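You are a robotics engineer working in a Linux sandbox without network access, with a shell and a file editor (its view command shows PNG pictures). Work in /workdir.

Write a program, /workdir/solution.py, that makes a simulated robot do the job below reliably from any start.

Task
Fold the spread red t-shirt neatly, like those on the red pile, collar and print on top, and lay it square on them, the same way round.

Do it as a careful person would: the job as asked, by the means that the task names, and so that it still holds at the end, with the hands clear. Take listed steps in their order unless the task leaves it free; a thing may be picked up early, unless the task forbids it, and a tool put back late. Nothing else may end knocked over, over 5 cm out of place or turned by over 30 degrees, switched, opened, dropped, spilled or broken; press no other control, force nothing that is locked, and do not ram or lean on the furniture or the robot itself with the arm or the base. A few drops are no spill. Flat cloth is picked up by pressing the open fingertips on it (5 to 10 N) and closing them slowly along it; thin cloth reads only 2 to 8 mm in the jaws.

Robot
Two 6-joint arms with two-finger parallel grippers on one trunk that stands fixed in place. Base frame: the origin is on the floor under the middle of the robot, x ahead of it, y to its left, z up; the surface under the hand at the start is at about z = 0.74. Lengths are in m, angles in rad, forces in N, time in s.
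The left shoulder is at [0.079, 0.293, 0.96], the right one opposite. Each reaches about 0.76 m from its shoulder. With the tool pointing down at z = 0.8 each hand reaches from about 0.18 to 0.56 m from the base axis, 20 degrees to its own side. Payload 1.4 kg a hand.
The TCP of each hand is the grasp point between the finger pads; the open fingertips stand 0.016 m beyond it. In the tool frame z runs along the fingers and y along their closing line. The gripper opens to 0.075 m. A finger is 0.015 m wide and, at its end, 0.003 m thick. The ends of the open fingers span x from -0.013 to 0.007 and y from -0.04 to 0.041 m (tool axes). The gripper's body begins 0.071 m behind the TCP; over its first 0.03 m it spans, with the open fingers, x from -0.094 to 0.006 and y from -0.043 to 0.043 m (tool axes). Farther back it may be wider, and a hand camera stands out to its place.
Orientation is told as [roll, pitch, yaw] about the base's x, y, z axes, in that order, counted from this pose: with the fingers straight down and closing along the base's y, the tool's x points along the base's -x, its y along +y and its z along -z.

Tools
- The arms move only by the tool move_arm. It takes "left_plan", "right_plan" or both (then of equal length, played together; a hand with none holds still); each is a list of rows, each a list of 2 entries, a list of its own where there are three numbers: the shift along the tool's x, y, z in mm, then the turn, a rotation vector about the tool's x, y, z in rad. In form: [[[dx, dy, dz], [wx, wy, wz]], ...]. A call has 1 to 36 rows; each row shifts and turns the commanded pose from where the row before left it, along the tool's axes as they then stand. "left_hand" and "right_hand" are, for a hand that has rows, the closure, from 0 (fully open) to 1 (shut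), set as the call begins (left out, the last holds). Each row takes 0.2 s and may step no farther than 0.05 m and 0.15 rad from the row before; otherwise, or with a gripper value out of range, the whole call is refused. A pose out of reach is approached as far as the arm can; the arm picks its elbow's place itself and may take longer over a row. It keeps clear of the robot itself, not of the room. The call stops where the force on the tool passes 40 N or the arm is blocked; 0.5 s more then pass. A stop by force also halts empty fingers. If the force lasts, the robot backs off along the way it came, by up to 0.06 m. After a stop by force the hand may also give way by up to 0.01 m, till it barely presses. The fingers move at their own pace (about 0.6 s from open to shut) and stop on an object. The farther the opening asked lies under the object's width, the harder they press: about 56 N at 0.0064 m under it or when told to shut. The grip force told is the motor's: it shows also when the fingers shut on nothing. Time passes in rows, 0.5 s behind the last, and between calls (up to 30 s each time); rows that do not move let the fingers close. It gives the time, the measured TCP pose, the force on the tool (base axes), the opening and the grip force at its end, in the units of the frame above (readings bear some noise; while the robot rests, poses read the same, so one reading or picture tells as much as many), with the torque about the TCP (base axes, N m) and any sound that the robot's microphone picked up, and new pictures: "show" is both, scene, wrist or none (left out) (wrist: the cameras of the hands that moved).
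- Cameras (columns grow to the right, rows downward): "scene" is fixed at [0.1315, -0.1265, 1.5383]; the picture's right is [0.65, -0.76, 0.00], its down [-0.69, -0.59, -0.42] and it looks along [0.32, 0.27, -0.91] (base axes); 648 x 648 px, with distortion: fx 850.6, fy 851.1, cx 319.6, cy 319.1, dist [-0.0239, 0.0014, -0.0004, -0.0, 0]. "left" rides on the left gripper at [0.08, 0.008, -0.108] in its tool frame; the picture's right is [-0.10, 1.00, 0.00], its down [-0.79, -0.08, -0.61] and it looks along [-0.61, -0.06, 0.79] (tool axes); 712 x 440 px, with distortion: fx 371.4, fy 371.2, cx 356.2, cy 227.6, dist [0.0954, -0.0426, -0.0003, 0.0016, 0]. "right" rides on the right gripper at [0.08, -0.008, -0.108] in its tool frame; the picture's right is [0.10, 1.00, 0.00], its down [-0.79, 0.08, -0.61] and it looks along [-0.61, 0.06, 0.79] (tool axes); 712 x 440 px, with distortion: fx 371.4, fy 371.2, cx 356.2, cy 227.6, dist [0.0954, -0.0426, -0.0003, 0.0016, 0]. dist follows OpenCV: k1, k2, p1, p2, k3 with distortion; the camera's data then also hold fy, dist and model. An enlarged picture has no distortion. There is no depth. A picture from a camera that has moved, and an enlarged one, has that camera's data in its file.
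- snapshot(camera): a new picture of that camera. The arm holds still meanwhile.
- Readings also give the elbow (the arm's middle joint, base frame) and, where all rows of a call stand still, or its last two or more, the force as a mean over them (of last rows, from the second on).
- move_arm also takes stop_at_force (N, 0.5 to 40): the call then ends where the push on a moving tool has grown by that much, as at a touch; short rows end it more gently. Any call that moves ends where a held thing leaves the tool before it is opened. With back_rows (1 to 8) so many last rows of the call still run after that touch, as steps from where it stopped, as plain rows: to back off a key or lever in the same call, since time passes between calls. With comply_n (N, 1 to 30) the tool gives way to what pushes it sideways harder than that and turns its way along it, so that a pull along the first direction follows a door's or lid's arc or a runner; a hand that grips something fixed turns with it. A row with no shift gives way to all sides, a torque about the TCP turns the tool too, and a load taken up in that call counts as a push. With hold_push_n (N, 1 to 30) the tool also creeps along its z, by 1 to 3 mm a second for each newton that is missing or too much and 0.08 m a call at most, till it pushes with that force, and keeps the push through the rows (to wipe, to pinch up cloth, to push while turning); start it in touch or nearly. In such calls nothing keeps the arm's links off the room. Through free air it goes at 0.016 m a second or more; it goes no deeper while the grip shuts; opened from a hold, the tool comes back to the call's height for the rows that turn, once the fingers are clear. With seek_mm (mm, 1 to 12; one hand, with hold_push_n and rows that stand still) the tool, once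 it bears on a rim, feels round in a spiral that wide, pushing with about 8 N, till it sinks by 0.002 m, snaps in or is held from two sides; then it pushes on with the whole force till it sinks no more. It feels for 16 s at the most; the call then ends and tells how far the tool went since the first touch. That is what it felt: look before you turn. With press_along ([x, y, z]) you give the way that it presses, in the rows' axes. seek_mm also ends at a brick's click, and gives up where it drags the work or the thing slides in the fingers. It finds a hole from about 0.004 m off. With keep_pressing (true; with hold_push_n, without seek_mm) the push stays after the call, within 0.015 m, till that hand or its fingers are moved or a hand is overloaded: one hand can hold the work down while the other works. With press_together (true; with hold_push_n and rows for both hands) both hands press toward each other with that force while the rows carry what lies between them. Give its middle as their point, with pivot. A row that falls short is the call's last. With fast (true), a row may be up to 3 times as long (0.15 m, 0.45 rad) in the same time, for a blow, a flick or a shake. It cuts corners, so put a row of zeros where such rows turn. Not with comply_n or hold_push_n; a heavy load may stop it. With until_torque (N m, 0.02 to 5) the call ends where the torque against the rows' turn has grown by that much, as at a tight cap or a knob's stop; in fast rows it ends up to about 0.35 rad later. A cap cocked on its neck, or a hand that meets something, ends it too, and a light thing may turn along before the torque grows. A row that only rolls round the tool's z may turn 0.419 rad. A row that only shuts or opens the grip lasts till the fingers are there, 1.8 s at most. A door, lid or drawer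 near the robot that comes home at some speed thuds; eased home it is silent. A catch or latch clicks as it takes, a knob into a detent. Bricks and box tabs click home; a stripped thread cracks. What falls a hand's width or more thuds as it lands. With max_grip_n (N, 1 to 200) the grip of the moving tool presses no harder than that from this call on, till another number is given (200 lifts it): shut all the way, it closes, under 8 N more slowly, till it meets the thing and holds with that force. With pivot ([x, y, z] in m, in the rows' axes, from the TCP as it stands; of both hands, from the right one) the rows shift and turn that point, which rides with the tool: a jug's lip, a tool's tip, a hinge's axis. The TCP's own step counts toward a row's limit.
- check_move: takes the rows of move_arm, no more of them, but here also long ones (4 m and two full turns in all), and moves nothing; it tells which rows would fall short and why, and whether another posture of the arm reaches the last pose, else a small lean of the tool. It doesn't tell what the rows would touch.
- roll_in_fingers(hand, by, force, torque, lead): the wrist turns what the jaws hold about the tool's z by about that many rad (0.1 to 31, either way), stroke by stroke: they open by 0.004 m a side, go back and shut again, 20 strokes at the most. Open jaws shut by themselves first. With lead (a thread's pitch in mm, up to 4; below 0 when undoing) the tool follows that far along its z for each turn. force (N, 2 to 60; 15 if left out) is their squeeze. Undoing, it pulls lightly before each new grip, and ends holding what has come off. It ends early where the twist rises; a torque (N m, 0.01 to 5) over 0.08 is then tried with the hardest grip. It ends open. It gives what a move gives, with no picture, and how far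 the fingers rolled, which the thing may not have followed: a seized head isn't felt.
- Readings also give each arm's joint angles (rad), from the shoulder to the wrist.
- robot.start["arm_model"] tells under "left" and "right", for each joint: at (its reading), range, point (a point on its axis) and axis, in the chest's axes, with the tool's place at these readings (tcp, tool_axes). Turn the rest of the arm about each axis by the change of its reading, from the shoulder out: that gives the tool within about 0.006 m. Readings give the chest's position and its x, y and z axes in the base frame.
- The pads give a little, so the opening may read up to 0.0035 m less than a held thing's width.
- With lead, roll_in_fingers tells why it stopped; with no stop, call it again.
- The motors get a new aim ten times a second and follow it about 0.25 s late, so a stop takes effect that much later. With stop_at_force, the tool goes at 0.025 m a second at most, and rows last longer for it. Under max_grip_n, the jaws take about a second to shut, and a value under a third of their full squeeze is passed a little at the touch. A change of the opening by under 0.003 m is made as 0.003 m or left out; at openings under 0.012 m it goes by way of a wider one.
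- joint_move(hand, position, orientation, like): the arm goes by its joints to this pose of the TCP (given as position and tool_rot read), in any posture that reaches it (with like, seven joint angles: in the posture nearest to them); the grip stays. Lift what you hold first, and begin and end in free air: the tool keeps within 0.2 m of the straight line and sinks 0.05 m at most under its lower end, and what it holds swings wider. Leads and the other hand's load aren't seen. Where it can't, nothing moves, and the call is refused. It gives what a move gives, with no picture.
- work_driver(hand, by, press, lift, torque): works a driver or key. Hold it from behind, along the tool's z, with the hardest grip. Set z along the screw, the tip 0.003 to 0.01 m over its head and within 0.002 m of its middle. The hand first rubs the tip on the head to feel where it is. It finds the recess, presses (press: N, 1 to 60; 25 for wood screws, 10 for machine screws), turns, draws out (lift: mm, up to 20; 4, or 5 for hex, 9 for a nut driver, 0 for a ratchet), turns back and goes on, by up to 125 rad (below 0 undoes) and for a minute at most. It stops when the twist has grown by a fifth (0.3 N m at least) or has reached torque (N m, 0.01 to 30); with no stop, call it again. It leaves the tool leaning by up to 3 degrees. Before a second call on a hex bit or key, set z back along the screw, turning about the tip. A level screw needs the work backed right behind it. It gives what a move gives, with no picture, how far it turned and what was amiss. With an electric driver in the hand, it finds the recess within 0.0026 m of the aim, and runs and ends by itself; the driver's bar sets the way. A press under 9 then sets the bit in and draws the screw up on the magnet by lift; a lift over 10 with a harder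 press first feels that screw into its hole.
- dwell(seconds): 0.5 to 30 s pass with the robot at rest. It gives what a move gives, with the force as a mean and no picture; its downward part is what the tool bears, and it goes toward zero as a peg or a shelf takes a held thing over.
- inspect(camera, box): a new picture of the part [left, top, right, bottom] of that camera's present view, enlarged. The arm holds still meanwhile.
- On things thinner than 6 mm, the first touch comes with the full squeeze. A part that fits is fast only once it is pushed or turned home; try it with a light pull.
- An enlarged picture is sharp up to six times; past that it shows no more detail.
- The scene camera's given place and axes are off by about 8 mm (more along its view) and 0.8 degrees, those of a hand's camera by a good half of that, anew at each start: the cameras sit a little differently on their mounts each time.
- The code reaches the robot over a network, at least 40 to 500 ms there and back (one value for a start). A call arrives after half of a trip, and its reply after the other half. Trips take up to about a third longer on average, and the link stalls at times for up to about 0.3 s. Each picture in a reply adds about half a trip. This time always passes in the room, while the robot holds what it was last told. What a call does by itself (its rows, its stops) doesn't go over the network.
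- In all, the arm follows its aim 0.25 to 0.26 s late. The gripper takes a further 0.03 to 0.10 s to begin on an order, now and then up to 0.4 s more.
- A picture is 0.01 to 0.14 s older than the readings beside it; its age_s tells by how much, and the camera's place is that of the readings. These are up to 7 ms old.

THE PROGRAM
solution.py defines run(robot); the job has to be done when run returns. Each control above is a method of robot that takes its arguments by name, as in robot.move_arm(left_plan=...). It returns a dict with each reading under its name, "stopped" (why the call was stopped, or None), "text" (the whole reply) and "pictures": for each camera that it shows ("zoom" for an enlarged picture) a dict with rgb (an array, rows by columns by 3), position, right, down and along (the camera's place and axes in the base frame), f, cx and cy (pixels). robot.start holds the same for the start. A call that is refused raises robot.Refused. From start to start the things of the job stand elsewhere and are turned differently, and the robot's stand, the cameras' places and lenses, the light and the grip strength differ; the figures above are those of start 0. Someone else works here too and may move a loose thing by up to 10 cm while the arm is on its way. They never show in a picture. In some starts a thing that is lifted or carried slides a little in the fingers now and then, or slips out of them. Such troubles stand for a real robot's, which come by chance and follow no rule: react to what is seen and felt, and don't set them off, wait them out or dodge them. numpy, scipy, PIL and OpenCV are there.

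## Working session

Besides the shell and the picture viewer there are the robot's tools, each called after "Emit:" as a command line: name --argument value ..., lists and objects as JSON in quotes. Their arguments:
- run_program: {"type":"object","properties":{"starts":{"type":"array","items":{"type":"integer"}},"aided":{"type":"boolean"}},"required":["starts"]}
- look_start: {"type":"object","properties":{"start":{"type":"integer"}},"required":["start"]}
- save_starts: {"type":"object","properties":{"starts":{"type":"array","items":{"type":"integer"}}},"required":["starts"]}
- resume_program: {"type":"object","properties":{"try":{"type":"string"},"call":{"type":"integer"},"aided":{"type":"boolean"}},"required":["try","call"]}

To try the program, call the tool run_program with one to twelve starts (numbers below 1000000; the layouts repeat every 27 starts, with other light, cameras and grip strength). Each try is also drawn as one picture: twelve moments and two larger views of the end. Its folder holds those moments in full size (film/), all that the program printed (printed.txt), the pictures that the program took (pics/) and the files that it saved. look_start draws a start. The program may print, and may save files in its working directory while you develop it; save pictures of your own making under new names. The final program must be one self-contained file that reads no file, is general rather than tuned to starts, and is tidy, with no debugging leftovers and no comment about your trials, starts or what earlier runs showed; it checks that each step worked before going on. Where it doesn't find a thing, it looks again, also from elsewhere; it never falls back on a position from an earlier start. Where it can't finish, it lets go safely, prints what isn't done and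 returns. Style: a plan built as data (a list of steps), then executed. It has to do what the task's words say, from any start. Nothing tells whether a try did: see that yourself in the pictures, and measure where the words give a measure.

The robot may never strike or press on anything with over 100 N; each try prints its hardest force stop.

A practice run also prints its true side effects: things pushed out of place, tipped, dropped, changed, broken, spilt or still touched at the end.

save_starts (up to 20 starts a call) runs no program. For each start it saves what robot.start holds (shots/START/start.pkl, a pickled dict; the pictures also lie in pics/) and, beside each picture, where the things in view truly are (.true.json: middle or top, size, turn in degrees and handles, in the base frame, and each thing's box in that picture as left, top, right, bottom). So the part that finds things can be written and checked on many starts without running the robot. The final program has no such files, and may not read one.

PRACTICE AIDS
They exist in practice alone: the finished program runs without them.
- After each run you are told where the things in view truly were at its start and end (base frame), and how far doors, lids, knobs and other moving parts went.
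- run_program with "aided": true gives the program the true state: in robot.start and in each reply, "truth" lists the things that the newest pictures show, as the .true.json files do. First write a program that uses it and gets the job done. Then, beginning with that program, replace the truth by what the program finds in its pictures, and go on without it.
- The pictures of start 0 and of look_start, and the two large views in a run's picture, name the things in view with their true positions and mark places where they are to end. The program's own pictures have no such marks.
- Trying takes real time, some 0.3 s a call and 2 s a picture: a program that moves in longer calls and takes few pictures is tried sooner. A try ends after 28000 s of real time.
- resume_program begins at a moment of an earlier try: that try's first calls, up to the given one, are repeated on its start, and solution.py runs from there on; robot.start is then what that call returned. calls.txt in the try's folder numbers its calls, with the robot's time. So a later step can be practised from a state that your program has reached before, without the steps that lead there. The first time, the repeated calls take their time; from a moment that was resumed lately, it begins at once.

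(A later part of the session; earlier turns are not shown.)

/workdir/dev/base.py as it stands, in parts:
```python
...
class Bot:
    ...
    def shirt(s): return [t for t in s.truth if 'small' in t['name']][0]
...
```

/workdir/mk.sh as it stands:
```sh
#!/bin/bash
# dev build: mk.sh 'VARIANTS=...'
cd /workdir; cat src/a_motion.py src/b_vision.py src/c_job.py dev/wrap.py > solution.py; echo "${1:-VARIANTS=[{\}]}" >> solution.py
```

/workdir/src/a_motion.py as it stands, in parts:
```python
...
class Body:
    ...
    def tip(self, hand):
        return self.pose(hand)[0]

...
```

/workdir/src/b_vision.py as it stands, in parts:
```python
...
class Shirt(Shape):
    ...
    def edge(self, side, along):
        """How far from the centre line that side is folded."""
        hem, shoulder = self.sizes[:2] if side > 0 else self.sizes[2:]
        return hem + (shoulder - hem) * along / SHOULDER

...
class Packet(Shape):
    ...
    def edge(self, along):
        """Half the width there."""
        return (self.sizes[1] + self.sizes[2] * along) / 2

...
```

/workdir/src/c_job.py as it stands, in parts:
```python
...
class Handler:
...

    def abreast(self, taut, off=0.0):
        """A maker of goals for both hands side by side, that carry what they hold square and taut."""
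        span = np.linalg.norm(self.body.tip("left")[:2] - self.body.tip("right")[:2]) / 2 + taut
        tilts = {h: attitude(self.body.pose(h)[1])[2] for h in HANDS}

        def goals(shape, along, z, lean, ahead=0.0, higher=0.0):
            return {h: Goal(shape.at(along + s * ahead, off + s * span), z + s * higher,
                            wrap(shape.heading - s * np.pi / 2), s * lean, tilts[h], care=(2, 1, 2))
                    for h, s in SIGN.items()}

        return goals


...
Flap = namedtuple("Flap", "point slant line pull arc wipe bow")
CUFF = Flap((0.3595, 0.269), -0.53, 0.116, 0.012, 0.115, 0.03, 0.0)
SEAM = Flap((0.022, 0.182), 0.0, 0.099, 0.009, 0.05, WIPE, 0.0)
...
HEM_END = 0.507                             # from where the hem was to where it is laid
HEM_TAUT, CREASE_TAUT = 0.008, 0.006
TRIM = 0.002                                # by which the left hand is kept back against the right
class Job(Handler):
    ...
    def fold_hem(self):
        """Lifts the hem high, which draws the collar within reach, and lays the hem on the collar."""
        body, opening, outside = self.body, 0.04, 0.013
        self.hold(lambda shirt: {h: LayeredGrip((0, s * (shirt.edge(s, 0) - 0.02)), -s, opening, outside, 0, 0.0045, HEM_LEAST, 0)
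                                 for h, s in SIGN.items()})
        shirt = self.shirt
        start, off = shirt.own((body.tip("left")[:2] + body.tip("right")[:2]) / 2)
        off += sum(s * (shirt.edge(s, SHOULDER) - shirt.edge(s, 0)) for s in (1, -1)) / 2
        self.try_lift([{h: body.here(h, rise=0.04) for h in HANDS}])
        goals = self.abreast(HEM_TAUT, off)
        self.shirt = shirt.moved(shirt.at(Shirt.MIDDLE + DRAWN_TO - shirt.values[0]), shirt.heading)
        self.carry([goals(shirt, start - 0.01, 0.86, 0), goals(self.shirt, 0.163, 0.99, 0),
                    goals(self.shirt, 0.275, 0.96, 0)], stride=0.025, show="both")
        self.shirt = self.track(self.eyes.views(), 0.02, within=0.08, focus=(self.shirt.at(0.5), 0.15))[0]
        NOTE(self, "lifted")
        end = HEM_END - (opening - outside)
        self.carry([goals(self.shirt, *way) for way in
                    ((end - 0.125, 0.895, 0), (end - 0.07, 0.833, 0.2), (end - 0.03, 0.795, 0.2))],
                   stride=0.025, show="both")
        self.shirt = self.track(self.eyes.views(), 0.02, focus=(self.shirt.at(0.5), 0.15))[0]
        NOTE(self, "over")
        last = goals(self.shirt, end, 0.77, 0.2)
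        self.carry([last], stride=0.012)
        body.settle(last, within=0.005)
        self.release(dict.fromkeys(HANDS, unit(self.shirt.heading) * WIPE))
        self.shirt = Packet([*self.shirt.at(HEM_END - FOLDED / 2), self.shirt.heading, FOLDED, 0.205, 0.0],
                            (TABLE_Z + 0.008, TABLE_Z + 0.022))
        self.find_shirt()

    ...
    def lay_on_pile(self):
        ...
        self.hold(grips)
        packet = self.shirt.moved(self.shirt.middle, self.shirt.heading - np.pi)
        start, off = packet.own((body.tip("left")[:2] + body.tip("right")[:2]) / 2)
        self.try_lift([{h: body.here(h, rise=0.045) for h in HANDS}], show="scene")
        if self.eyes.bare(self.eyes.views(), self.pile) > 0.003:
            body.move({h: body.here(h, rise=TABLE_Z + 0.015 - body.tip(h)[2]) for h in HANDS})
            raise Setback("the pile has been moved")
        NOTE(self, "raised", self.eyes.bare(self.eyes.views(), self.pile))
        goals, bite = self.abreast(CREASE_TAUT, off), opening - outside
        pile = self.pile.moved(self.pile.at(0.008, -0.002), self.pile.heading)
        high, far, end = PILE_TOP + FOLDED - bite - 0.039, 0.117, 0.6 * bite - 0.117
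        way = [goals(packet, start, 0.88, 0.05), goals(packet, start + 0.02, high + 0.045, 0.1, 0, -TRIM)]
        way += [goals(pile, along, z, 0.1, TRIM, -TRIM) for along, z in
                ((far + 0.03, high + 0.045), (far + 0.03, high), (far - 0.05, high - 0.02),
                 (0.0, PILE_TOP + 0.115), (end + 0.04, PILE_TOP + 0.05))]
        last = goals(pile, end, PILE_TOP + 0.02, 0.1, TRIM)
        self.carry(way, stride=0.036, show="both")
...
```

Emit:
run_program --starts '[1158,1159,1160,1161,1162,1163,1164,1165,1166,1167,1168,1169]' --aided true

```text
start 1158: the program ran to its end; ended at 104 s after 43 calls; force stops 0; side effects: none; picture: runs/035_start1158/film.png
truly, at the start (base frame, m): small red t-shirt middle [0.529, -0.121, 0.742], its own corners (two of the hem, then the upper outer ends) [[0.284, -0.323, 0.742], [0.256, 0.041, 0.743], [0.634, 0.163, 0.743], [0.677, -0.384, 0.743]], the middle of its top edge [0.752, -0.103, 0.742], 100% lying open; folded red t-shirt middle [0.382, -0.561, 0.771], turned -89.0 degrees; folded red t-shirt middle [0.379, -0.558, 0.75], turned -91.0 degrees
truly, at the end (base frame, m): small red t-shirt middle [0.498, -0.043, 0.747], its own corners (two of the hem, then the upper outer ends) [[0.248, -0.067, 0.751], [0.245, -0.015, 0.756], [0.602, -0.111, 0.765], [0.608, 0.01, 0.762]], the middle of its top edge [0.72, -0.036, 0.742], 51% lying open; folded red t-shirt middle [0.382, -0.561, 0.771], turned -89.0 degrees; folded red t-shirt middle [0.379, -0.558, 0.75], turned -91.0 degrees

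start 1159: the program ran to its end; ended at 103 s after 42 calls; force stops 0; side effects: none; picture: runs/035_start1159/film.png
truly, at the start (base frame, m): small red t-shirt middle [0.488, -0.076, 0.742], its own corners (two of the hem, then the upper outer ends) [[0.233, -0.265, 0.742], [0.223, 0.099, 0.743], [0.607, 0.202, 0.743], [0.622, -0.347, 0.743]], the middle of its top edge [0.712, -0.07, 0.742], 100% lying open; folded red t-shirt middle [0.332, -0.561, 0.771], turned -89.0 degrees; folded red t-shirt middle [0.329, -0.558, 0.75], turned -91.0 degrees
truly, at the end (base frame, m): small red t-shirt middle [0.499, -0.039, 0.748], its own corners (two of the hem, then the upper outer ends) [[0.249, -0.061, 0.753], [0.243, -0.007, 0.757], [0.616, -0.109, 0.759], [0.618, 0.008, 0.756]], the middle of its top edge [0.72, -0.032, 0.742], 49% lying open; folded red t-shirt middle [0.332, -0.561, 0.771], turned -89.0 degrees; folded red t-shirt middle [0.329, -0.558, 0.75], turned -91.0 degrees

start 1160: the program ran to its end; ended at 108 s after 42 calls; force stops 0; side effects: none; picture: runs/035_start1160/film.png
truly, at the start (base frame, m): small red t-shirt middle [0.463, 0.093, 0.742], its own corners (two of the hem, then the upper outer ends) [[0.197, -0.081, 0.742], [0.21, 0.283, 0.743], [0.599, 0.363, 0.743], [0.581, -0.186, 0.743]], the middle of its top edge [0.687, 0.085, 0.742], 100% lying open; folded red t-shirt middle [0.332, -0.411, 0.771], turned -89.0 degrees; folded red t-shirt middle [0.329, -0.408, 0.75], turned -91.0 degrees
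truly, at the end (base frame, m): small red t-shirt middle [0.5, -0.031, 0.747], its own corners (two of the hem, then the upper outer ends) [[0.247, -0.066, 0.755], [0.25, -0.001, 0.757], [0.611, -0.078, 0.768], [0.601, 0.036, 0.752]], the middle of its top edge [0.724, -0.03, 0.742], 52% lying open; folded red t-shirt middle [0.332, -0.411, 0.771], turned -89.0 degrees; folded red t-shirt middle [0.329, -0.408, 0.75], turned -91.0 degrees

start 1161: the program ran to its end; ended at 106 s after 42 calls; force stops 0; side effects: none; picture: runs/035_start1161/film.png
truly, at the start (base frame, m): small red t-shirt middle [0.491, 0.054, 0.742], its own corners (two of the hem, then the upper outer ends) [[0.21, -0.093, 0.742], [0.257, 0.268, 0.743], [0.653, 0.309, 0.743], [0.581, -0.235, 0.743]], the middle of its top edge [0.713, 0.024, 0.742], 100% lying open; folded red t-shirt middle [0.332, -0.411, 0.771], turned -89.0 degrees; folded red t-shirt middle [0.329, -0.408, 0.75], turned -91.0 degrees
truly, at the end (base frame, m): small red t-shirt middle [0.495, -0.044, 0.747], its own corners (two of the hem, then the upper outer ends) [[0.243, -0.082, 0.755], [0.243, -0.017, 0.757], [0.602, -0.097, 0.762], [0.596, 0.019, 0.753]], the middle of its top edge [0.717, -0.034, 0.742], 51% lying open; folded red t-shirt middle [0.332, -0.411, 0.771], turned -89.0 degrees; folded red t-shirt middle [0.329, -0.408, 0.75], turned -91.0 degrees

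start 1162: the program ran to its end; ended at 101 s after 42 calls; force stops 0; side effects: none; picture: runs/035_start1162/film.png
truly, at the start (base frame, m): small red t-shirt middle [0.467, 0.059, 0.742], its own corners (two of the hem, then the upper outer ends) [[0.246, -0.17, 0.742], [0.177, 0.189, 0.743], [0.54, 0.352, 0.743], [0.643, -0.187, 0.743]], the middle of its top edge [0.687, 0.101, 0.742], 100% lying open; folded red t-shirt middle [0.332, -0.411, 0.771], turned -89.0 degrees; folded red t-shirt middle [0.329, -0.408, 0.75], turned -91.0 degrees
truly, at the end (base frame, m): small red t-shirt middle [0.501, -0.042, 0.748], its own corners (two of the hem, then the upper outer ends) [[0.246, -0.075, 0.757], [0.25, -0.022, 0.755], [0.608, -0.093, 0.767], [0.604, 0.006, 0.752]], the middle of its top edge [0.725, -0.033, 0.742], 51% lying open; folded red t-shirt middle [0.332, -0.411, 0.771], turned -89.0 degrees; folded red t-shirt middle [0.329, -0.408, 0.75], turned -91.0 degrees

start 1163: the program ran to its end; ended at 108 s after 42 calls; force stops 0; side effects: none; picture: runs/035_start1163/film.png
truly, at the start (base frame, m): small red t-shirt middle [0.49, 0.011, 0.742], its own corners (two of the hem, then the upper outer ends) [[0.242, -0.186, 0.742], [0.22, 0.178, 0.743], [0.6, 0.293, 0.743], [0.633, -0.255, 0.743]], the middle of its top edge [0.714, 0.025, 0.742], 100% lying open; folded red t-shirt middle [0.332, -0.461, 0.771], turned -89.0 degrees; folded red t-shirt middle [0.329, -0.458, 0.75], turned -91.0 degrees
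truly, at the end (base frame, m): small red t-shirt middle [0.498, -0.047, 0.748], its own corners (two of the hem, then the upper outer ends) [[0.244, -0.085, 0.751], [0.243, -0.03, 0.755], [0.615, -0.085, 0.776], [0.621, -0.008, 0.76]], the middle of its top edge [0.721, -0.039, 0.742], 51% lying open; folded red t-shirt middle [0.332, -0.461, 0.771], turned -89.0 degrees; folded red t-shirt middle [0.329, -0.458, 0.75], turned -91.0 degrees

start 1164: the program ran to its end; ended at 102 s after 44 calls; force stops 0; side effects: none; picture: runs/035_start1164/film.png
truly, at the start (base frame, m): small red t-shirt middle [0.467, 0.096, 0.742], its own corners (two of the hem, then the upper outer ends) [[0.216, -0.098, 0.742], [0.199, 0.267, 0.743], [0.581, 0.376, 0.743], [0.606, -0.172, 0.743]], the middle of its top edge [0.691, 0.106, 0.742], 100% lying open; folded red t-shirt middle [0.382, -0.411, 0.771], turned -89.0 degrees; folded red t-shirt middle [0.379, -0.408, 0.75], turned -91.0 degrees
truly, at the end (base frame, m): small red t-shirt middle [0.498, -0.052, 0.748], its own corners (two of the hem, then the upper outer ends) [[0.242, -0.08, 0.753], [0.245, -0.028, 0.758], [0.599, -0.107, 0.768], [0.613, 0.016, 0.752]], the middle of its top edge [0.721, -0.052, 0.742], 50% lying open; folded red t-shirt middle [0.382, -0.411, 0.771], turned -89.0 degrees; folded red t-shirt middle [0.379, -0.408, 0.75], turned -91.0 degrees

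start 1165: the program ran to its end; ended at 116 s after 43 calls; force stops 0; side effects: none; picture: runs/035_start1165/film.png
truly, at the start (base frame, m): small red t-shirt middle [0.486, 0.088, 0.742], its own corners (two of the hem, then the upper outer ends) [[0.179, 0.008, 0.742], [0.307, 0.349, 0.743], [0.702, 0.3, 0.743], [0.509, -0.214, 0.743]], the middle of its top edge [0.696, 0.009, 0.742], 100% lying open; folded red t-shirt middle [0.332, -0.411, 0.771], turned -89.0 degrees; folded red t-shirt middle [0.329, -0.408, 0.75], turned -91.0 degrees
truly, at the end (base frame, m): small red t-shirt middle [0.499, -0.038, 0.748], its own corners (two of the hem, then the upper outer ends) [[0.244, -0.072, 0.752], [0.243, -0.017, 0.752], [0.606, -0.086, 0.775], [0.612, 0.018, 0.762]], the middle of its top edge [0.724, -0.035, 0.742], 50% lying open; folded red t-shirt middle [0.332, -0.411, 0.771], turned -89.0 degrees; folded red t-shirt middle [0.329, -0.408, 0.75], turned -91.0 degrees

start 1166: the program ran to its end; ended at 123 s after 42 calls; force stops 0; side effects: none; picture: runs/035_start1166/film.png
truly, at the start (base frame, m): small red t-shirt middle [0.456, -0.009, 0.742], its own corners (two of the hem, then the upper outer ends) [[0.228, -0.23, 0.742], [0.171, 0.13, 0.743], [0.538, 0.282, 0.743], [0.624, -0.26, 0.743]], the middle of its top edge [0.677, 0.027, 0.742], 100% lying open; folded red t-shirt middle [0.332, -0.511, 0.771], turned -89.0 degrees; folded red t-shirt middle [0.329, -0.508, 0.75], turned -91.0 degrees
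truly, at the end (base frame, m): small red t-shirt middle [0.491, -0.037, 0.748], its own corners (two of the hem, then the upper outer ends) [[0.245, -0.07, 0.752], [0.24, -0.023, 0.759], [0.607, -0.083, 0.765], [0.608, 0.002, 0.757]], the middle of its top edge [0.715, -0.024, 0.742], 51% lying open; folded red t-shirt middle [0.332, -0.511, 0.771], turned -89.0 degrees; folded red t-shirt middle [0.329, -0.508, 0.75], turned -91.0 degrees

start 1167: the program ran to its end; ended at 117 s after 42 calls; force stops 0; side effects: none; picture: runs/035_start1167/film.png
truly, at the start (base frame, m): small red t-shirt middle [0.481, 0.003, 0.742], its own corners (two of the hem, then the upper outer ends) [[0.243, -0.207, 0.742], [0.203, 0.155, 0.743], [0.577, 0.29, 0.743], [0.638, -0.256, 0.743]], the middle of its top edge [0.704, 0.028, 0.742], 100% lying open; folded red t-shirt middle [0.332, -0.461, 0.771], turned -89.0 degrees; folded red t-shirt middle [0.329, -0.458, 0.75], turned -91.0 degrees
truly, at the end (base frame, m): small red t-shirt middle [0.495, -0.037, 0.748], its own corners (two of the hem, then the upper outer ends) [[0.245, -0.074, 0.751], [0.24, -0.021, 0.756], [0.624, -0.066, 0.778], [0.615, 0.015, 0.751]], the middle of its top edge [0.717, -0.018, 0.742], 50% lying open; folded red t-shirt middle [0.332, -0.461, 0.771], turned -89.0 degrees; folded red t-shirt middle [0.329, -0.458, 0.75], turned -91.0 degrees

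start 1168: the program ran to its end; ended at 104 s after 43 calls; force stops 0; side effects: none; picture: runs/035_start1168/film.png
truly, at the start (base frame, m): small red t-shirt middle [0.454, -0.003, 0.742], its own corners (two of the hem, then the upper outer ends) [[0.221, -0.218, 0.742], [0.172, 0.143, 0.743], [0.544, 0.286, 0.743], [0.616, -0.258, 0.743]], the middle of its top edge [0.676, 0.027, 0.742], 100% lying open; folded red t-shirt middle [0.332, -0.461, 0.771], turned -89.0 degrees; folded red t-shirt middle [0.329, -0.458, 0.75], turned -91.0 degrees
truly, at the end (base frame, m): small red t-shirt middle [0.501, -0.041, 0.748], its own corners (two of the hem, then the upper outer ends) [[0.251, -0.065, 0.751], [0.247, -0.016, 0.757], [0.608, -0.094, 0.768], [0.609, 0.005, 0.76]], the middle of its top edge [0.724, -0.034, 0.742], 51% lying open; folded red t-shirt middle [0.332, -0.461, 0.771], turned -89.0 degrees; folded red t-shirt middle [0.329, -0.458, 0.75], turned -91.0 degrees

start 1169: the program ran to its end; ended at 114 s after 42 calls; force stops 0; side effects: none; picture: runs/035_start1169/film.png
truly, at the start (base frame, m): small red t-shirt middle [0.51, 0.151, 0.742], its own corners (two of the hem, then the upper outer ends) [[0.228, 0.006, 0.742], [0.278, 0.367, 0.743], [0.673, 0.405, 0.743], [0.598, -0.139, 0.743]], the middle of its top edge [0.732, 0.12, 0.742], 100% lying open; folded red t-shirt middle [0.382, -0.361, 0.771], turned -89.0 degrees; folded red t-shirt middle [0.379, -0.358, 0.75], turned -91.0 degrees
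truly, at the end (base frame, m): small red t-shirt middle [0.493, -0.042, 0.747], its own corners (two of the hem, then the upper outer ends) [[0.241, -0.082, 0.751], [0.242, -0.027, 0.762], [0.609, -0.099, 0.771], [0.604, 0.029, 0.755]], the middle of its top edge [0.714, -0.029, 0.742], 50% lying open; folded red t-shirt middle [0.382, -0.361, 0.771], turned -89.0 degrees; folded red t-shirt middle [0.379, -0.358, 0.75], turned -91.0 degrees
```

```bash
cd /workdir/dev; BARE=1 python3 stage.py 035 'fold the left' look last 6 0.0012 -0.02,0.53,-0.155,0.155 && echo ok; grep -h "\* look" ../runs/035*/log.txt | grep -v " 1\. " | cut -c1-90
```

```text
ok
  * look 0.0 shirt [ 0.24  -0.045  0.015  0.105  0.093  0.094  0.097]
  * look 0.0 shirt [ 0.242 -0.043  0.016  0.107  0.087  0.088  0.086]
  * look 0.0 shirt [ 0.239 -0.042  0.009  0.104  0.099  0.098  0.083]
  * look 0.0 shirt [ 0.239 -0.046  0.02   0.102  0.095  0.1    0.088]
  * look 0.0 shirt [ 0.243 -0.053  0.034  0.104  0.097  0.094  0.086]
  * look 0.0 shirt [ 0.239 -0.055  0.04   0.104  0.096  0.101  0.086]
  * look 0.0 shirt [ 0.241 -0.054  0.022  0.102  0.1    0.088  0.087]
  * look 0.0 shirt [ 0.239 -0.05   0.031  0.104  0.096  0.092  0.075]
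  * look 0.0 shirt [ 0.233 -0.054  0.066  0.104  0.098  0.095  0.084]
  * look 0.0 shirt [ 0.238 -0.052  0.055  0.105  0.091  0.1    0.081]
  * look 0.0 shirt [ 0.242 -0.047  0.017  0.107  0.093  0.096  0.087]
  * look 0.0 shirt [ 0.238 -0.051  0.051  0.105  0.093  0.093  0.081]
```

View /workdir/dev/m.png

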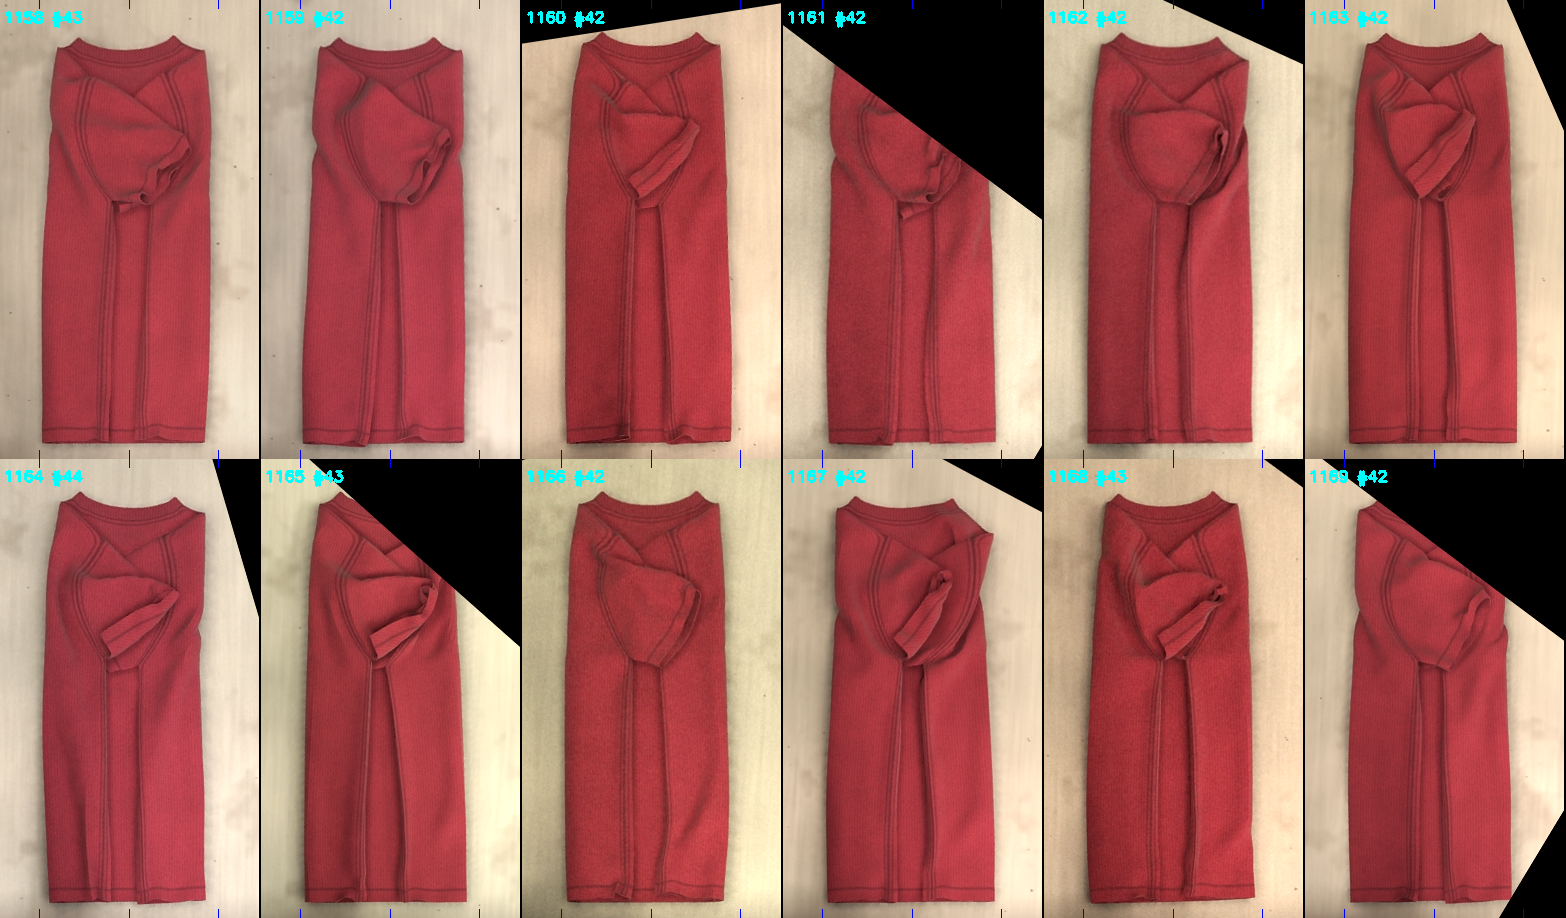

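```bash
cd /workdir/dev && cat span.py; python3 span.py 033 'fold the hem'; python3 span.py 033 'lay the'; for s in 1134 1135 1136 1137 1138 1139 1140 1141 1142 1143 1144 1145; do grep -h "\* look" ../runs/033*$s/log.txt | grep -v " 1\. " | head -1| cut -c1-90; done;  BARE=1 python3 stage.py 033 'fold the hem' look last 6 0.0013 -0.16,0.17,-0.16,0.16
```

```text
import re,sys,glob,numpy as np
from lib import dirs,no
step=sys.argv[2]
for d in dirs(sys.argv[1]):
    on=False; rows=[]
    for l in open(d+'/log.txt'):
        if l.startswith('==='): on=step in l; continue
        if not on: continue
        m=re.findall(r'([lr]) \[([^\]]*)\] a\[([^\]]*)\] F\[([^\]]*)\] g([\d.]+)',l)
        if l.startswith('#') and len(m)==2:
            P=[np.array(x[1].split(),float) for x in m]; rows.append((np.linalg.norm((P[0]-P[1])[:2]),float(m[0][4]),float(m[1][4]),[int(x[3].split(',')[1]) for x in m]))
        if '* pinched' in l: k=len(rows)-1
    print(no(d),'spans',[round(1000*r[0]) for r in rows[k-4:k+5]],'gaps',rows[k][1:3],rows[k+2][1:3],rows[k+3][1:3],'Fy',[r[3] for r in rows[k+1:k+4]])
1134 spans [153, 154, 146, 142, 135, 130, 154, 152, 151] gaps (0.0038, 0.0034) (0.0038, 0.0034) (0.0038, 0.0034) Fy [[0, 0], [3, -1], [2, 0]]
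1135 spans [158, 158, 151, 144, 139, 136, 162, 160, 165] gaps (0.004, 0.0027) (0.0036, 0.0027) (0.0036, 0.0027) Fy [[1, 0], [2, 0], [2, 0]]
1136 spans [161, 161, 157, 151, 145, 143, 169, 173, 173] gaps (0.0045, 0.0028) (0.0045, 0.0028) (0.0045, 0.0028) Fy [[-1, -1], [1, 0], [2, 0]]
1137 spans [158, 158, 155, 153, 146, 146, 164, 168, 167] gaps (0.0024, 0.0032) (0.0024, 0.0032) (0.0024, 0.0028) Fy [[0, 0], [3, 1], [4, 0]]
1138 spans [165, 165, 159, 153, 147, 146, 169, 173, 173] gaps (0.0042, 0.0027) (0.0042, 0.0027) (0.0042, 0.0027) Fy [[0, 1], [2, -1], [1, 0]]
1139 spans [164, 164, 157, 150, 144, 139, 170, 178, 175] gaps (0.0047, 0.0034) (0.0047, 0.0034) (0.0043, 0.0034) Fy [[-2, 0], [0, -1], [2, -1]]
1140 spans [152, 152, 144, 142, 137, 142, 155, 157, 156] gaps (0.0027, 0.0041) (0.0027, 0.0037) (0.0027, 0.0037) Fy [[1, 1], [-1, 1], [2, 1]]
1141 spans [159, 159, 152, 146, 140, 138, 163, 163, 165] gaps (0.0023, 0.0031) (0.0023, 0.0031) (0.0023, 0.0031) Fy [[0, 1], [1, 0], [0, 0]]
1142 spans [148, 148, 141, 135, 130, 128, 157, 157, 160] gaps (0.0032, 0.0032) (0.0032, 0.0032) (0.0032, 0.0032) Fy [[0, -1], [2, 0], [4, 0]]
1143 spans [167, 167, 162, 157, 154, 151, 170, 173, 173] gaps (0.0042, 0.0029) (0.0039, 0.0029) (0.0042, 0.0029) Fy [[1, 1], [0, -1], [2, 0]]
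1144 spans [150, 150, 144, 140, 132, 133, 152, 156, 157] gaps (0.0044, 0.003) (0.0044, 0.003) (0.0044, 0.003) Fy [[0, 1], [3, 1], [3, 0]]
1145 spans [158, 158, 147, 142, 133, 131, 161, 165, 164] gaps (0.0031, 0.0034) (0.0031, 0.0034) (0.0031, 0.0034) Fy [[0, -1], [1, -2], [1, -2]]
1134 spans [150, 149, 145, 145, 140, 139, 151, 147, 150] gaps (0.0069, 0.005) (0.0067, 0.0049) (0.0069, 0.005) Fy [[0, 1], [-3, 0], [-3, -1]]
1135 spans [149, 148, 145, 143, 138, 142, 148, 151, 154] gaps (0.0065, 0.0051) (0.0063, 0.0049) (0.0063, 0.0049) Fy [[-1, -1], [-4, -1], [-2, -1]]
1136 spans [159, 159, 154, 153, 147, 147, 156, 153, 155] gaps (0.0065, 0.0051) (0.0062, 0.005) (0.0062, 0.005) Fy [[0, 2], [-3, 0], [-1, -1]]
1137 spans [158, 157, 154, 153, 145, 146, 160, 157, 158] gaps (0.0056, 0.0053) (0.0046, 0.0053) (0.0046, 0.0053) Fy [[0, 4], [-3, 0], [-3, 1]]
1138 spans [146, 145, 141, 141, 135, 135, 141, 141, 143] gaps (0.0061, 0.0049) (0.0061, 0.0049) (0.0061, 0.0049) Fy [[1, -2], [-2, 0], [-3, -1]]
1139 spans [154, 153, 149, 149, 143, 141, 150, 150, 151] gaps (0.0062, 0.0062) (0.0059, 0.0062) (0.0059, 0.0062) Fy [[0, 2], [-3, 0], [-5, 0]]
1140 spans [147, 145, 141, 140, 136, 139, 146, 145, 146] gaps (0.0044, 0.0051) (0.0041, 0.0051) (0.0041, 0.0051) Fy [[0, 2], [-3, 2], [-2, -2]]
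1141 spans [141, 140, 137, 136, 129, 130, 142, 144, 146] gaps (0.0059, 0.0051) (0.0055, 0.0051) (0.0055, 0.0051) Fy [[0, 5], [-4, 0], [-3, 0]]
1142 spans [154, 154, 148, 148, 142, 143, 151, 151, 153] gaps (0.006, 0.0053) (0.0058, 0.0053) (0.0058, 0.0053) Fy [[-1, 4], [-4, -1], [-3, 0]]
1143 spans [146, 146, 142, 140, 133, 135, 148, 146, 150] gaps (0.007, 0.006) (0.0068, 0.0052) (0.0068, 0.0052) Fy [[0, 1], [-3, 0], [-6, 0]]
1144 spans [152, 152, 147, 145, 140, 143, 152, 150, 151] gaps (0.0061, 0.0046) (0.0057, 0.0044) (0.0059, 0.0044) Fy [[0, -3], [-3, -1], [-3, 0]]
1145 spans [157, 157, 153, 153, 144, 147, 157, 156, 158] gaps (0.0078, 0.0054) (0.0075, 0.0054) (0.0075, 0.0054) Fy [[0, 2], [-3, 0], [-1, 0]]
  * look 0.0 shirt [ 0.24  -0.048  0.019  0.101  0.096  0.093  0.098]
  * look 0.0 shirt [ 0.244 -0.053  0.039  0.101  0.096  0.095  0.102]
  * look 0.0 shirt [ 0.242 -0.057  0.063  0.103  0.1    0.099  0.099]
  * look 0.0 shirt [ 0.24  -0.052  0.023  0.105  0.094  0.096  0.088]
  * look 0.0 shirt [ 0.242 -0.053  0.047  0.106  0.09   0.096  0.094]
  * look 0.0 shirt [ 0.235 -0.052  0.036  0.107  0.095  0.101  0.089]
  * look 0.0 shirt [ 0.241 -0.06   0.063  0.103  0.096  0.091  0.095]
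  * look 0.0 shirt [ 0.242 -0.054  0.049  0.106  0.091  0.099  0.095]
  * look 0.0 shirt [ 0.24  -0.054  0.039  0.1    0.098  0.094  0.091]
  * look 0.0 shirt [ 0.24  -0.046  0.003  0.105  0.092  0.098  0.094]
  * look 0.0 shirt [ 0.236 -0.051  0.062  0.105  0.097  0.092  0.094]
  * look 0.0 shirt [ 0.238 -0.046  0.025  0.105  0.097  0.099  0.091]
```

View /workdir/dev/m.png

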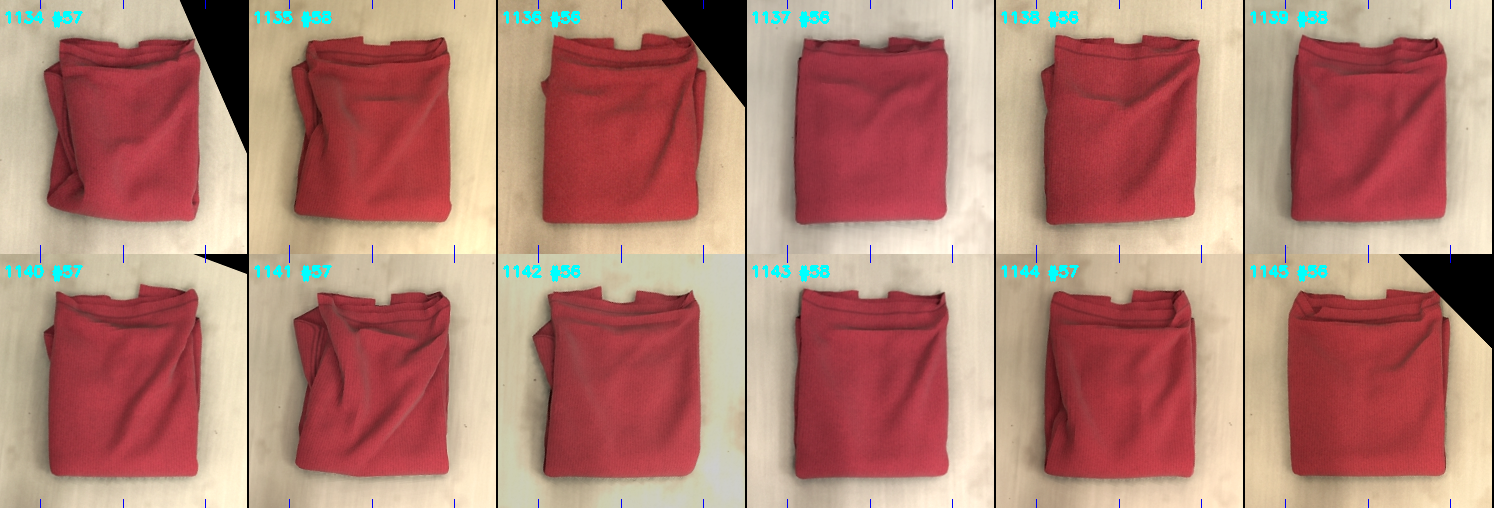

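```bash
cd /workdir && python3 - <<'E'
p='src/c_job.py'; s=open(p).read()
def rep(a,b):
    global s
    assert s.count(a)==1,a
    s=s.replace(a,b)
rep('''    def abreast(self, taut, off=0.0):
        """A maker of goals for both hands side by side, that carry what they hold square and taut."""
        span = np.linalg.norm(self.body.tip("left")[:2] - self.body.tip("right")[:2]) / 2 + taut
''','''    def abreast(self, span, off):
        """A maker of goals for both hands side by side, this far apart and this far off a shape's axis."""
''')
rep("off + s * span), z","off + s * span / 2), z")
rep("goals = self.abreast(HEM_TAUT, off)","goals = self.abreast(shirt.edge(1, 0) + shirt.edge(-1, 0) - 2 * HEM_INSET + HEM_TAUT, off)")
rep("shirt.edge(s, 0) - 0.02)","shirt.edge(s, 0) - HEM_INSET)")
rep("goals, bite = self.abreast(CREASE_TAUT, off), opening - outside",'''span = np.linalg.norm(body.tip("left")[:2] - body.tip("right")[:2]) + CREASE_TAUT
        goals, bite = self.abreast(span, off), opening - outside''')
rep("HEM_TAUT, CREASE_TAUT = 0.008, 0.006","HEM_INSET = 0.02\nHEM_TAUT, CREASE_TAUT = 0.012, 0.014")
rep("CUFF = Flap((0.3595, 0.269), -0.53, 0.116, 0.012, 0.115, 0.03, 0.0)","CUFF = Flap((0.3595, 0.269), -0.53, 0.117, 0.012, 0.121, 0.03, 0.014)")
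open(p,'w').write(s)
E
./mk.sh; OMP_NUM_THREADS=1 python3 dev/mock2.py 0 2>&1 | grep -E "Not|Could|Error|start|cpu|File|MOCK|miss" | uniq
```

```text
== start 0
cpu 7.3 sim 242
```

Emit:
run_program --starts '[1170,1171,1172,1173,1174,1175,1176,1177,1178,1179,1180,1181]' --aided true

```text
start 1170: the program ran to its end; ended at 290 s after 118 calls; force stops 0; side effects: none; picture: runs/036_start1170/film.png
truly, at the start (base frame, m): small red t-shirt middle [0.516, 0.024, 0.742], its own corners (two of the hem, then the upper outer ends) [[0.252, -0.152, 0.742], [0.261, 0.212, 0.743], [0.65, 0.295, 0.743], [0.636, -0.254, 0.743]], the middle of its top edge [0.74, 0.018, 0.742], 100% lying open; folded red t-shirt middle [0.382, -0.411, 0.771], turned -89.0 degrees; folded red t-shirt middle [0.379, -0.408, 0.75], turned -91.0 degrees
truly, at the end (base frame, m): small red t-shirt middle [0.375, -0.402, 0.797], its own corners (two of the hem, then the upper outer ends) [[0.507, -0.327, 0.79], [0.486, -0.422, 0.789], [0.419, -0.394, 0.795], [0.379, -0.46, 0.817]], the middle of its top edge [0.492, -0.422, 0.803], 27% lying open; folded red t-shirt middle [0.394, -0.406, 0.771], turned -89.0 degrees; folded red t-shirt middle [0.391, -0.406, 0.75], turned -92.0 degrees

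start 1171: the program ran to its end; ended at 283 s after 110 calls; force stops 0; side effects: none; picture: runs/036_start1171/film.png
truly, at the start (base frame, m): small red t-shirt middle [0.477, 0.038, 0.742], its own corners (two of the hem, then the upper outer ends) [[0.24, -0.173, 0.742], [0.198, 0.19, 0.743], [0.572, 0.325, 0.743], [0.634, -0.221, 0.743]], the middle of its top edge [0.699, 0.063, 0.742], 100% lying open; folded red t-shirt middle [0.332, -0.461, 0.771], turned -89.0 degrees; folded red t-shirt middle [0.329, -0.458, 0.75], turned -91.0 degrees
truly, at the end (base frame, m): small red t-shirt middle [0.344, -0.462, 0.795], its own corners (two of the hem, then the upper outer ends) [[0.471, -0.401, 0.786], [0.46, -0.528, 0.79], [0.385, -0.422, 0.795], [0.362, -0.513, 0.803]], the middle of its top edge [0.459, -0.457, 0.787], 26% lying open; folded red t-shirt middle [0.358, -0.463, 0.771], turned -90.0 degrees; folded red t-shirt middle [0.354, -0.465, 0.75], turned -92.0 degrees

start 1172: the program ran to its end; ended at 314 s after 108 calls; force stops 0; side effects: none; picture: runs/036_start1172/film.png
truly, at the start (base frame, m): small red t-shirt middle [0.451, 0.067, 0.742], its own corners (two of the hem, then the upper outer ends) [[0.168, -0.077, 0.742], [0.22, 0.284, 0.743], [0.615, 0.32, 0.743], [0.538, -0.223, 0.743]], the middle of its top edge [0.673, 0.035, 0.742], 100% lying open; folded red t-shirt middle [0.332, -0.411, 0.771], turned -89.0 degrees; folded red t-shirt middle [0.329, -0.408, 0.75], turned -91.0 degrees
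truly, at the end (base frame, m): small red t-shirt middle [0.336, -0.41, 0.794], its own corners (two of the hem, then the upper outer ends) [[0.463, -0.333, 0.798], [0.451, -0.478, 0.789], [0.355, -0.364, 0.801], [0.37, -0.455, 0.802]], the middle of its top edge [0.454, -0.418, 0.786], 27% lying open; folded red t-shirt middle [0.34, -0.41, 0.771], turned -90.0 degrees

start 1173: the program ran to its end; ended at 283 s after 119 calls; force stops 0; side effects: none; picture: runs/036_start1173/film.png
truly, at the start (base frame, m): small red t-shirt middle [0.49, -0.033, 0.742], its own corners (two of the hem, then the upper outer ends) [[0.274, -0.266, 0.742], [0.198, 0.09, 0.743], [0.556, 0.262, 0.743], [0.672, -0.275, 0.743]], the middle of its top edge [0.709, 0.014, 0.742], 100% lying open; folded red t-shirt middle [0.332, -0.511, 0.771], turned -89.0 degrees; folded red t-shirt middle [0.329, -0.508, 0.75], turned -91.0 degrees
truly, at the end (base frame, m): small red t-shirt middle [0.345, -0.509, 0.794], its own corners (two of the hem, then the upper outer ends) [[0.47, -0.473, 0.785], [0.453, -0.58, 0.786], [0.386, -0.459, 0.791], [0.376, -0.559, 0.797]], the middle of its top edge [0.466, -0.515, 0.787], 27% lying open; folded red t-shirt middle [0.354, -0.511, 0.771], turned -91.0 degrees; folded red t-shirt middle [0.349, -0.513, 0.75], turned -92.0 degrees

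start 1174: the program ran to its end; ended at 306 s after 112 calls; force stops 0; side effects: none; picture: runs/036_start1174/film.png
truly, at the start (base frame, m): small red t-shirt middle [0.432, 0.043, 0.742], its own corners (two of the hem, then the upper outer ends) [[0.173, -0.141, 0.742], [0.171, 0.224, 0.743], [0.558, 0.318, 0.743], [0.56, -0.231, 0.743]], the middle of its top edge [0.656, 0.044, 0.742], 100% lying open; folded red t-shirt middle [0.332, -0.461, 0.771], turned -89.0 degrees; folded red t-shirt middle [0.329, -0.458, 0.75], turned -91.0 degrees
truly, at the end (base frame, m): small red t-shirt middle [0.339, -0.46, 0.793], its own corners (two of the hem, then the upper outer ends) [[0.459, -0.405, 0.793], [0.457, -0.5, 0.782], [0.388, -0.426, 0.79], [0.381, -0.501, 0.801]], the middle of its top edge [0.456, -0.462, 0.792], 27% lying open

start 1175: the program ran to its end; ended at 287 s after 109 calls; force stops 0; side effects: none; picture: runs/036_start1175/film.png
truly, at the start (base frame, m): small red t-shirt middle [0.469, 0.01, 0.742], its own corners (two of the hem, then the upper outer ends) [[0.198, -0.154, 0.742], [0.222, 0.209, 0.743], [0.614, 0.276, 0.743], [0.577, -0.272, 0.743]], the middle of its top edge [0.692, -0.005, 0.742], 100% lying open; folded red t-shirt middle [0.332, -0.461, 0.771], turned -89.0 degrees; folded red t-shirt middle [0.329, -0.458, 0.75], turned -91.0 degrees
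truly, at the end (base frame, m): small red t-shirt middle [0.342, -0.454, 0.794], its own corners (two of the hem, then the upper outer ends) [[0.456, -0.409, 0.79], [0.45, -0.507, 0.785], [0.366, -0.406, 0.798], [0.373, -0.509, 0.804]], the middle of its top edge [0.464, -0.454, 0.784], 27% lying open; folded red t-shirt middle [0.354, -0.457, 0.771], turned -90.0 degrees; folded red t-shirt middle [0.35, -0.458, 0.75], turned -92.0 degrees

start 1176: the program ran to its end; ended at 277 s after 105 calls; force stops 0; side effects: none; picture: runs/036_start1176/film.png
truly, at the start (base frame, m): small red t-shirt middle [0.493, 0.04, 0.742], its own corners (two of the hem, then the upper outer ends) [[0.231, -0.139, 0.742], [0.236, 0.226, 0.743], [0.624, 0.312, 0.743], [0.616, -0.237, 0.743]], the middle of its top edge [0.717, 0.036, 0.742], 100% lying open; folded red t-shirt middle [0.332, -0.461, 0.771], turned -89.0 degrees; folded red t-shirt middle [0.329, -0.458, 0.75], turned -91.0 degrees
truly, at the end (base frame, m): small red t-shirt middle [0.334, -0.456, 0.796], its own corners (two of the hem, then the upper outer ends) [[0.474, -0.398, 0.787], [0.456, -0.497, 0.785], [0.353, -0.401, 0.791], [0.345, -0.509, 0.806]], the middle of its top edge [0.449, -0.47, 0.794], 26% lying open; folded red t-shirt middle [0.354, -0.459, 0.771], turned -91.0 degrees; folded red t-shirt middle [0.349, -0.461, 0.75], turned -92.0 degrees

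start 1177: the program ran to its end; ended at 301 s after 109 calls; force stops 0; side effects: none; picture: runs/036_start1177/film.png
truly, at the start (base frame, m): small red t-shirt middle [0.449, 0.035, 0.742], its own corners (two of the hem, then the upper outer ends) [[0.199, -0.161, 0.742], [0.18, 0.203, 0.743], [0.561, 0.316, 0.743], [0.59, -0.232, 0.743]], the middle of its top edge [0.673, 0.047, 0.742], 100% lying open; folded red t-shirt middle [0.332, -0.461, 0.771], turned -89.0 degrees
truly, at the end (base frame, m): small red t-shirt middle [0.325, -0.453, 0.795], its own corners (two of the hem, then the upper outer ends) [[0.435, -0.399, 0.788], [0.407, -0.536, 0.784], [0.328, -0.378, 0.789], [0.355, -0.497, 0.796]], the middle of its top edge [0.452, -0.433, 0.784], 27% lying open; folded red t-shirt middle [0.351, -0.46, 0.771], turned -91.0 degrees

start 1178: the program ran to its end; ended at 309 s after 112 calls; force stops 0; side effects: none; picture: runs/036_start1178/film.png
truly, at the start (base frame, m): small red t-shirt middle [0.492, 0.136, 0.742], its own corners (two of the hem, then the upper outer ends) [[0.241, -0.058, 0.742], [0.224, 0.306, 0.743], [0.606, 0.416, 0.743], [0.632, -0.132, 0.743]], the middle of its top edge [0.716, 0.147, 0.742], 100% lying open; folded red t-shirt middle [0.332, -0.361, 0.771], turned -89.0 degrees; folded red t-shirt middle [0.329, -0.358, 0.75], turned -91.0 degrees
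truly, at the end (base frame, m): small red t-shirt middle [0.334, -0.366, 0.794], its own corners (two of the hem, then the upper outer ends) [[0.456, -0.314, 0.789], [0.443, -0.409, 0.793], [0.367, -0.338, 0.789], [0.373, -0.422, 0.803]], the middle of its top edge [0.453, -0.379, 0.786], 28% lying open; folded red t-shirt middle [0.345, -0.364, 0.771], turned -90.0 degrees; folded red t-shirt middle [0.341, -0.366, 0.75], turned -92.0 degrees

start 1179: the program ran to its end; ended at 268 s after 111 calls; force stops 0; side effects: none; picture: runs/036_start1179/film.png
truly, at the start (base frame, m): small red t-shirt middle [0.497, 0.03, 0.742], its own corners (two of the hem, then the upper outer ends) [[0.27, -0.191, 0.742], [0.211, 0.169, 0.743], [0.578, 0.321, 0.743], [0.666, -0.22, 0.743]], the middle of its top edge [0.718, 0.066, 0.742], 100% lying open; folded red t-shirt middle [0.332, -0.461, 0.771], turned -89.0 degrees; folded red t-shirt middle [0.329, -0.458, 0.75], turned -91.0 degrees
truly, at the end (base frame, m): small red t-shirt middle [0.336, -0.454, 0.796], its own corners (two of the hem, then the upper outer ends) [[0.464, -0.407, 0.787], [0.459, -0.494, 0.783], [0.371, -0.412, 0.79], [0.363, -0.499, 0.809]], the middle of its top edge [0.451, -0.476, 0.794], 26% lying open; folded red t-shirt middle [0.35, -0.46, 0.771], turned -90.0 degrees; folded red t-shirt middle [0.346, -0.462, 0.75], turned -92.0 degrees

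start 1180: the program ran to its end; ended at 265 s after 110 calls; force stops 0; side effects: none; picture: runs/036_start1180/film.png
truly, at the start (base frame, m): small red t-shirt middle [0.462, 0.013, 0.742], its own corners (two of the hem, then the upper outer ends) [[0.178, -0.128, 0.742], [0.233, 0.233, 0.743], [0.629, 0.266, 0.743], [0.546, -0.277, 0.743]], the middle of its top edge [0.683, -0.02, 0.742], 100% lying open; folded red t-shirt middle [0.332, -0.461, 0.771], turned -89.0 degrees; folded red t-shirt middle [0.329, -0.458, 0.75], turned -91.0 degrees
truly, at the end (base frame, m): small red t-shirt middle [0.333, -0.457, 0.795], its own corners (two of the hem, then the upper outer ends) [[0.462, -0.394, 0.786], [0.453, -0.515, 0.791], [0.355, -0.393, 0.793], [0.358, -0.518, 0.798]], the middle of its top edge [0.452, -0.463, 0.789], 26% lying open; folded red t-shirt middle [0.344, -0.461, 0.771], turned -90.0 degrees; folded red t-shirt middle [0.339, -0.463, 0.75], turned -92.0 degrees

start 1181: the program ran to its end; ended at 308 s after 119 calls; force stops 0; side effects: none; picture: runs/036_start1181/film.png
truly, at the start (base frame, m): small red t-shirt middle [0.491, 0.088, 0.742], its own corners (two of the hem, then the upper outer ends) [[0.25, -0.118, 0.742], [0.215, 0.245, 0.743], [0.592, 0.373, 0.743], [0.643, -0.174, 0.743]], the middle of its top edge [0.714, 0.109, 0.742], 100% lying open; folded red t-shirt middle [0.382, -0.411, 0.771], turned -89.0 degrees; folded red t-shirt middle [0.379, -0.408, 0.75], turned -91.0 degrees
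truly, at the end (base frame, m): small red t-shirt middle [0.389, -0.408, 0.794], its own corners (two of the hem, then the upper outer ends) [[0.52, -0.331, 0.788], [0.486, -0.441, 0.783], [0.438, -0.384, 0.791], [0.421, -0.459, 0.802]], the middle of its top edge [0.502, -0.406, 0.789], 28% lying open; folded red t-shirt middle [0.393, -0.411, 0.75], turned -92.0 degrees
```

```bash
cd /workdir/dev; python3 dstat.py 036 | grep laid; grep -l setback ../runs/036*/log.txt; grep -c pinched ../runs/036*/log.txt | tr '\n' ' '; cat ../runs/036*/printed.txt | head; BARE=1 python3 stage.py 036 'lay the shirt' laid last 4 0.001 -0.17,0.17,-0.165,0.165
```

```text
      laid neck [97, -16] mid [-20, 5] corners [[-117, -90], [86, -89], [102, 119], [-110, 107]] top 0.828 est [-10, -1]
      laid neck [100, 9] mid [-15, 1] corners [[-119, -94], [98, -83], [100, 106], [-119, 87]] top 0.82 est [-9, 3]
      laid neck [113, -8] mid [-4, 0] corners [[105, -98], [118, 104], [-101, 102], [-116, -91]] top 0.816 est [-8, 0]
      laid neck [112, -2] mid [-9, 2] corners [[102, -95], [107, 102], [-110, 96], [-114, -91]] top 0.82 est [-10, 2]
      laid neck [117, 5] mid [1, 8] corners [[-108, -86], [103, -96], [116, 112], [-111, 96]] top 0.815 est [-8, 3]
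      laid neck [110, 5] mid [-13, 2] corners [[-117, -95], [104, -88], [100, 106], [-122, 92]] top 0.819 est [-10, 1]
      laid neck [95, -10] mid [-20, 3] corners [[-124, -89], [88, -88], [110, 109], [-121, 89]] top 0.82 est [-9, 0]
      laid neck [100, 28] mid [-26, 8] corners [[-124, -92], [60, -114], [78, 116], [-120, 99]] top 0.82 est [-13, 1]
      laid neck [108, -13] mid [-11, -1] corners [[-120, -93], [96, -103], [102, 110], [-118, 93]] top 0.814 est [-11, -1]
      laid neck [100, -16] mid [-15, 5] corners [[-117, -88], [87, -102], [108, 105], [-117, 95]] top 0.821 est [-10, -2]
      laid neck [108, -2] mid [-11, 3] corners [[-123, -90], [100, -94], [119, 88], [-112, 95]] top 0.817 est [-10, 3]
      laid neck [106, 4] mid [-7, 2] corners [[-116, -91], [89, -106], [117, 109], [-116, 96]] top 0.817 est [-9, 6]
../runs/036_start1170/log.txt:4 ../runs/036_start1171/log.txt:4 ../runs/036_start1172/log.txt:4 ../runs/036_start1173/log.txt:4 ../runs/036_start1174/log.txt:4 ../runs/036_start1175/log.txt:4 ../runs/036_start1176/log.txt:4 ../runs/036_start1177/log.txt:4 ../runs/036_start1178/log.txt:4 ../runs/036_start1179/log.txt:4 ../runs/036_start1180/log.txt:4 ../runs/036_start1181/log.txt:4 
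```

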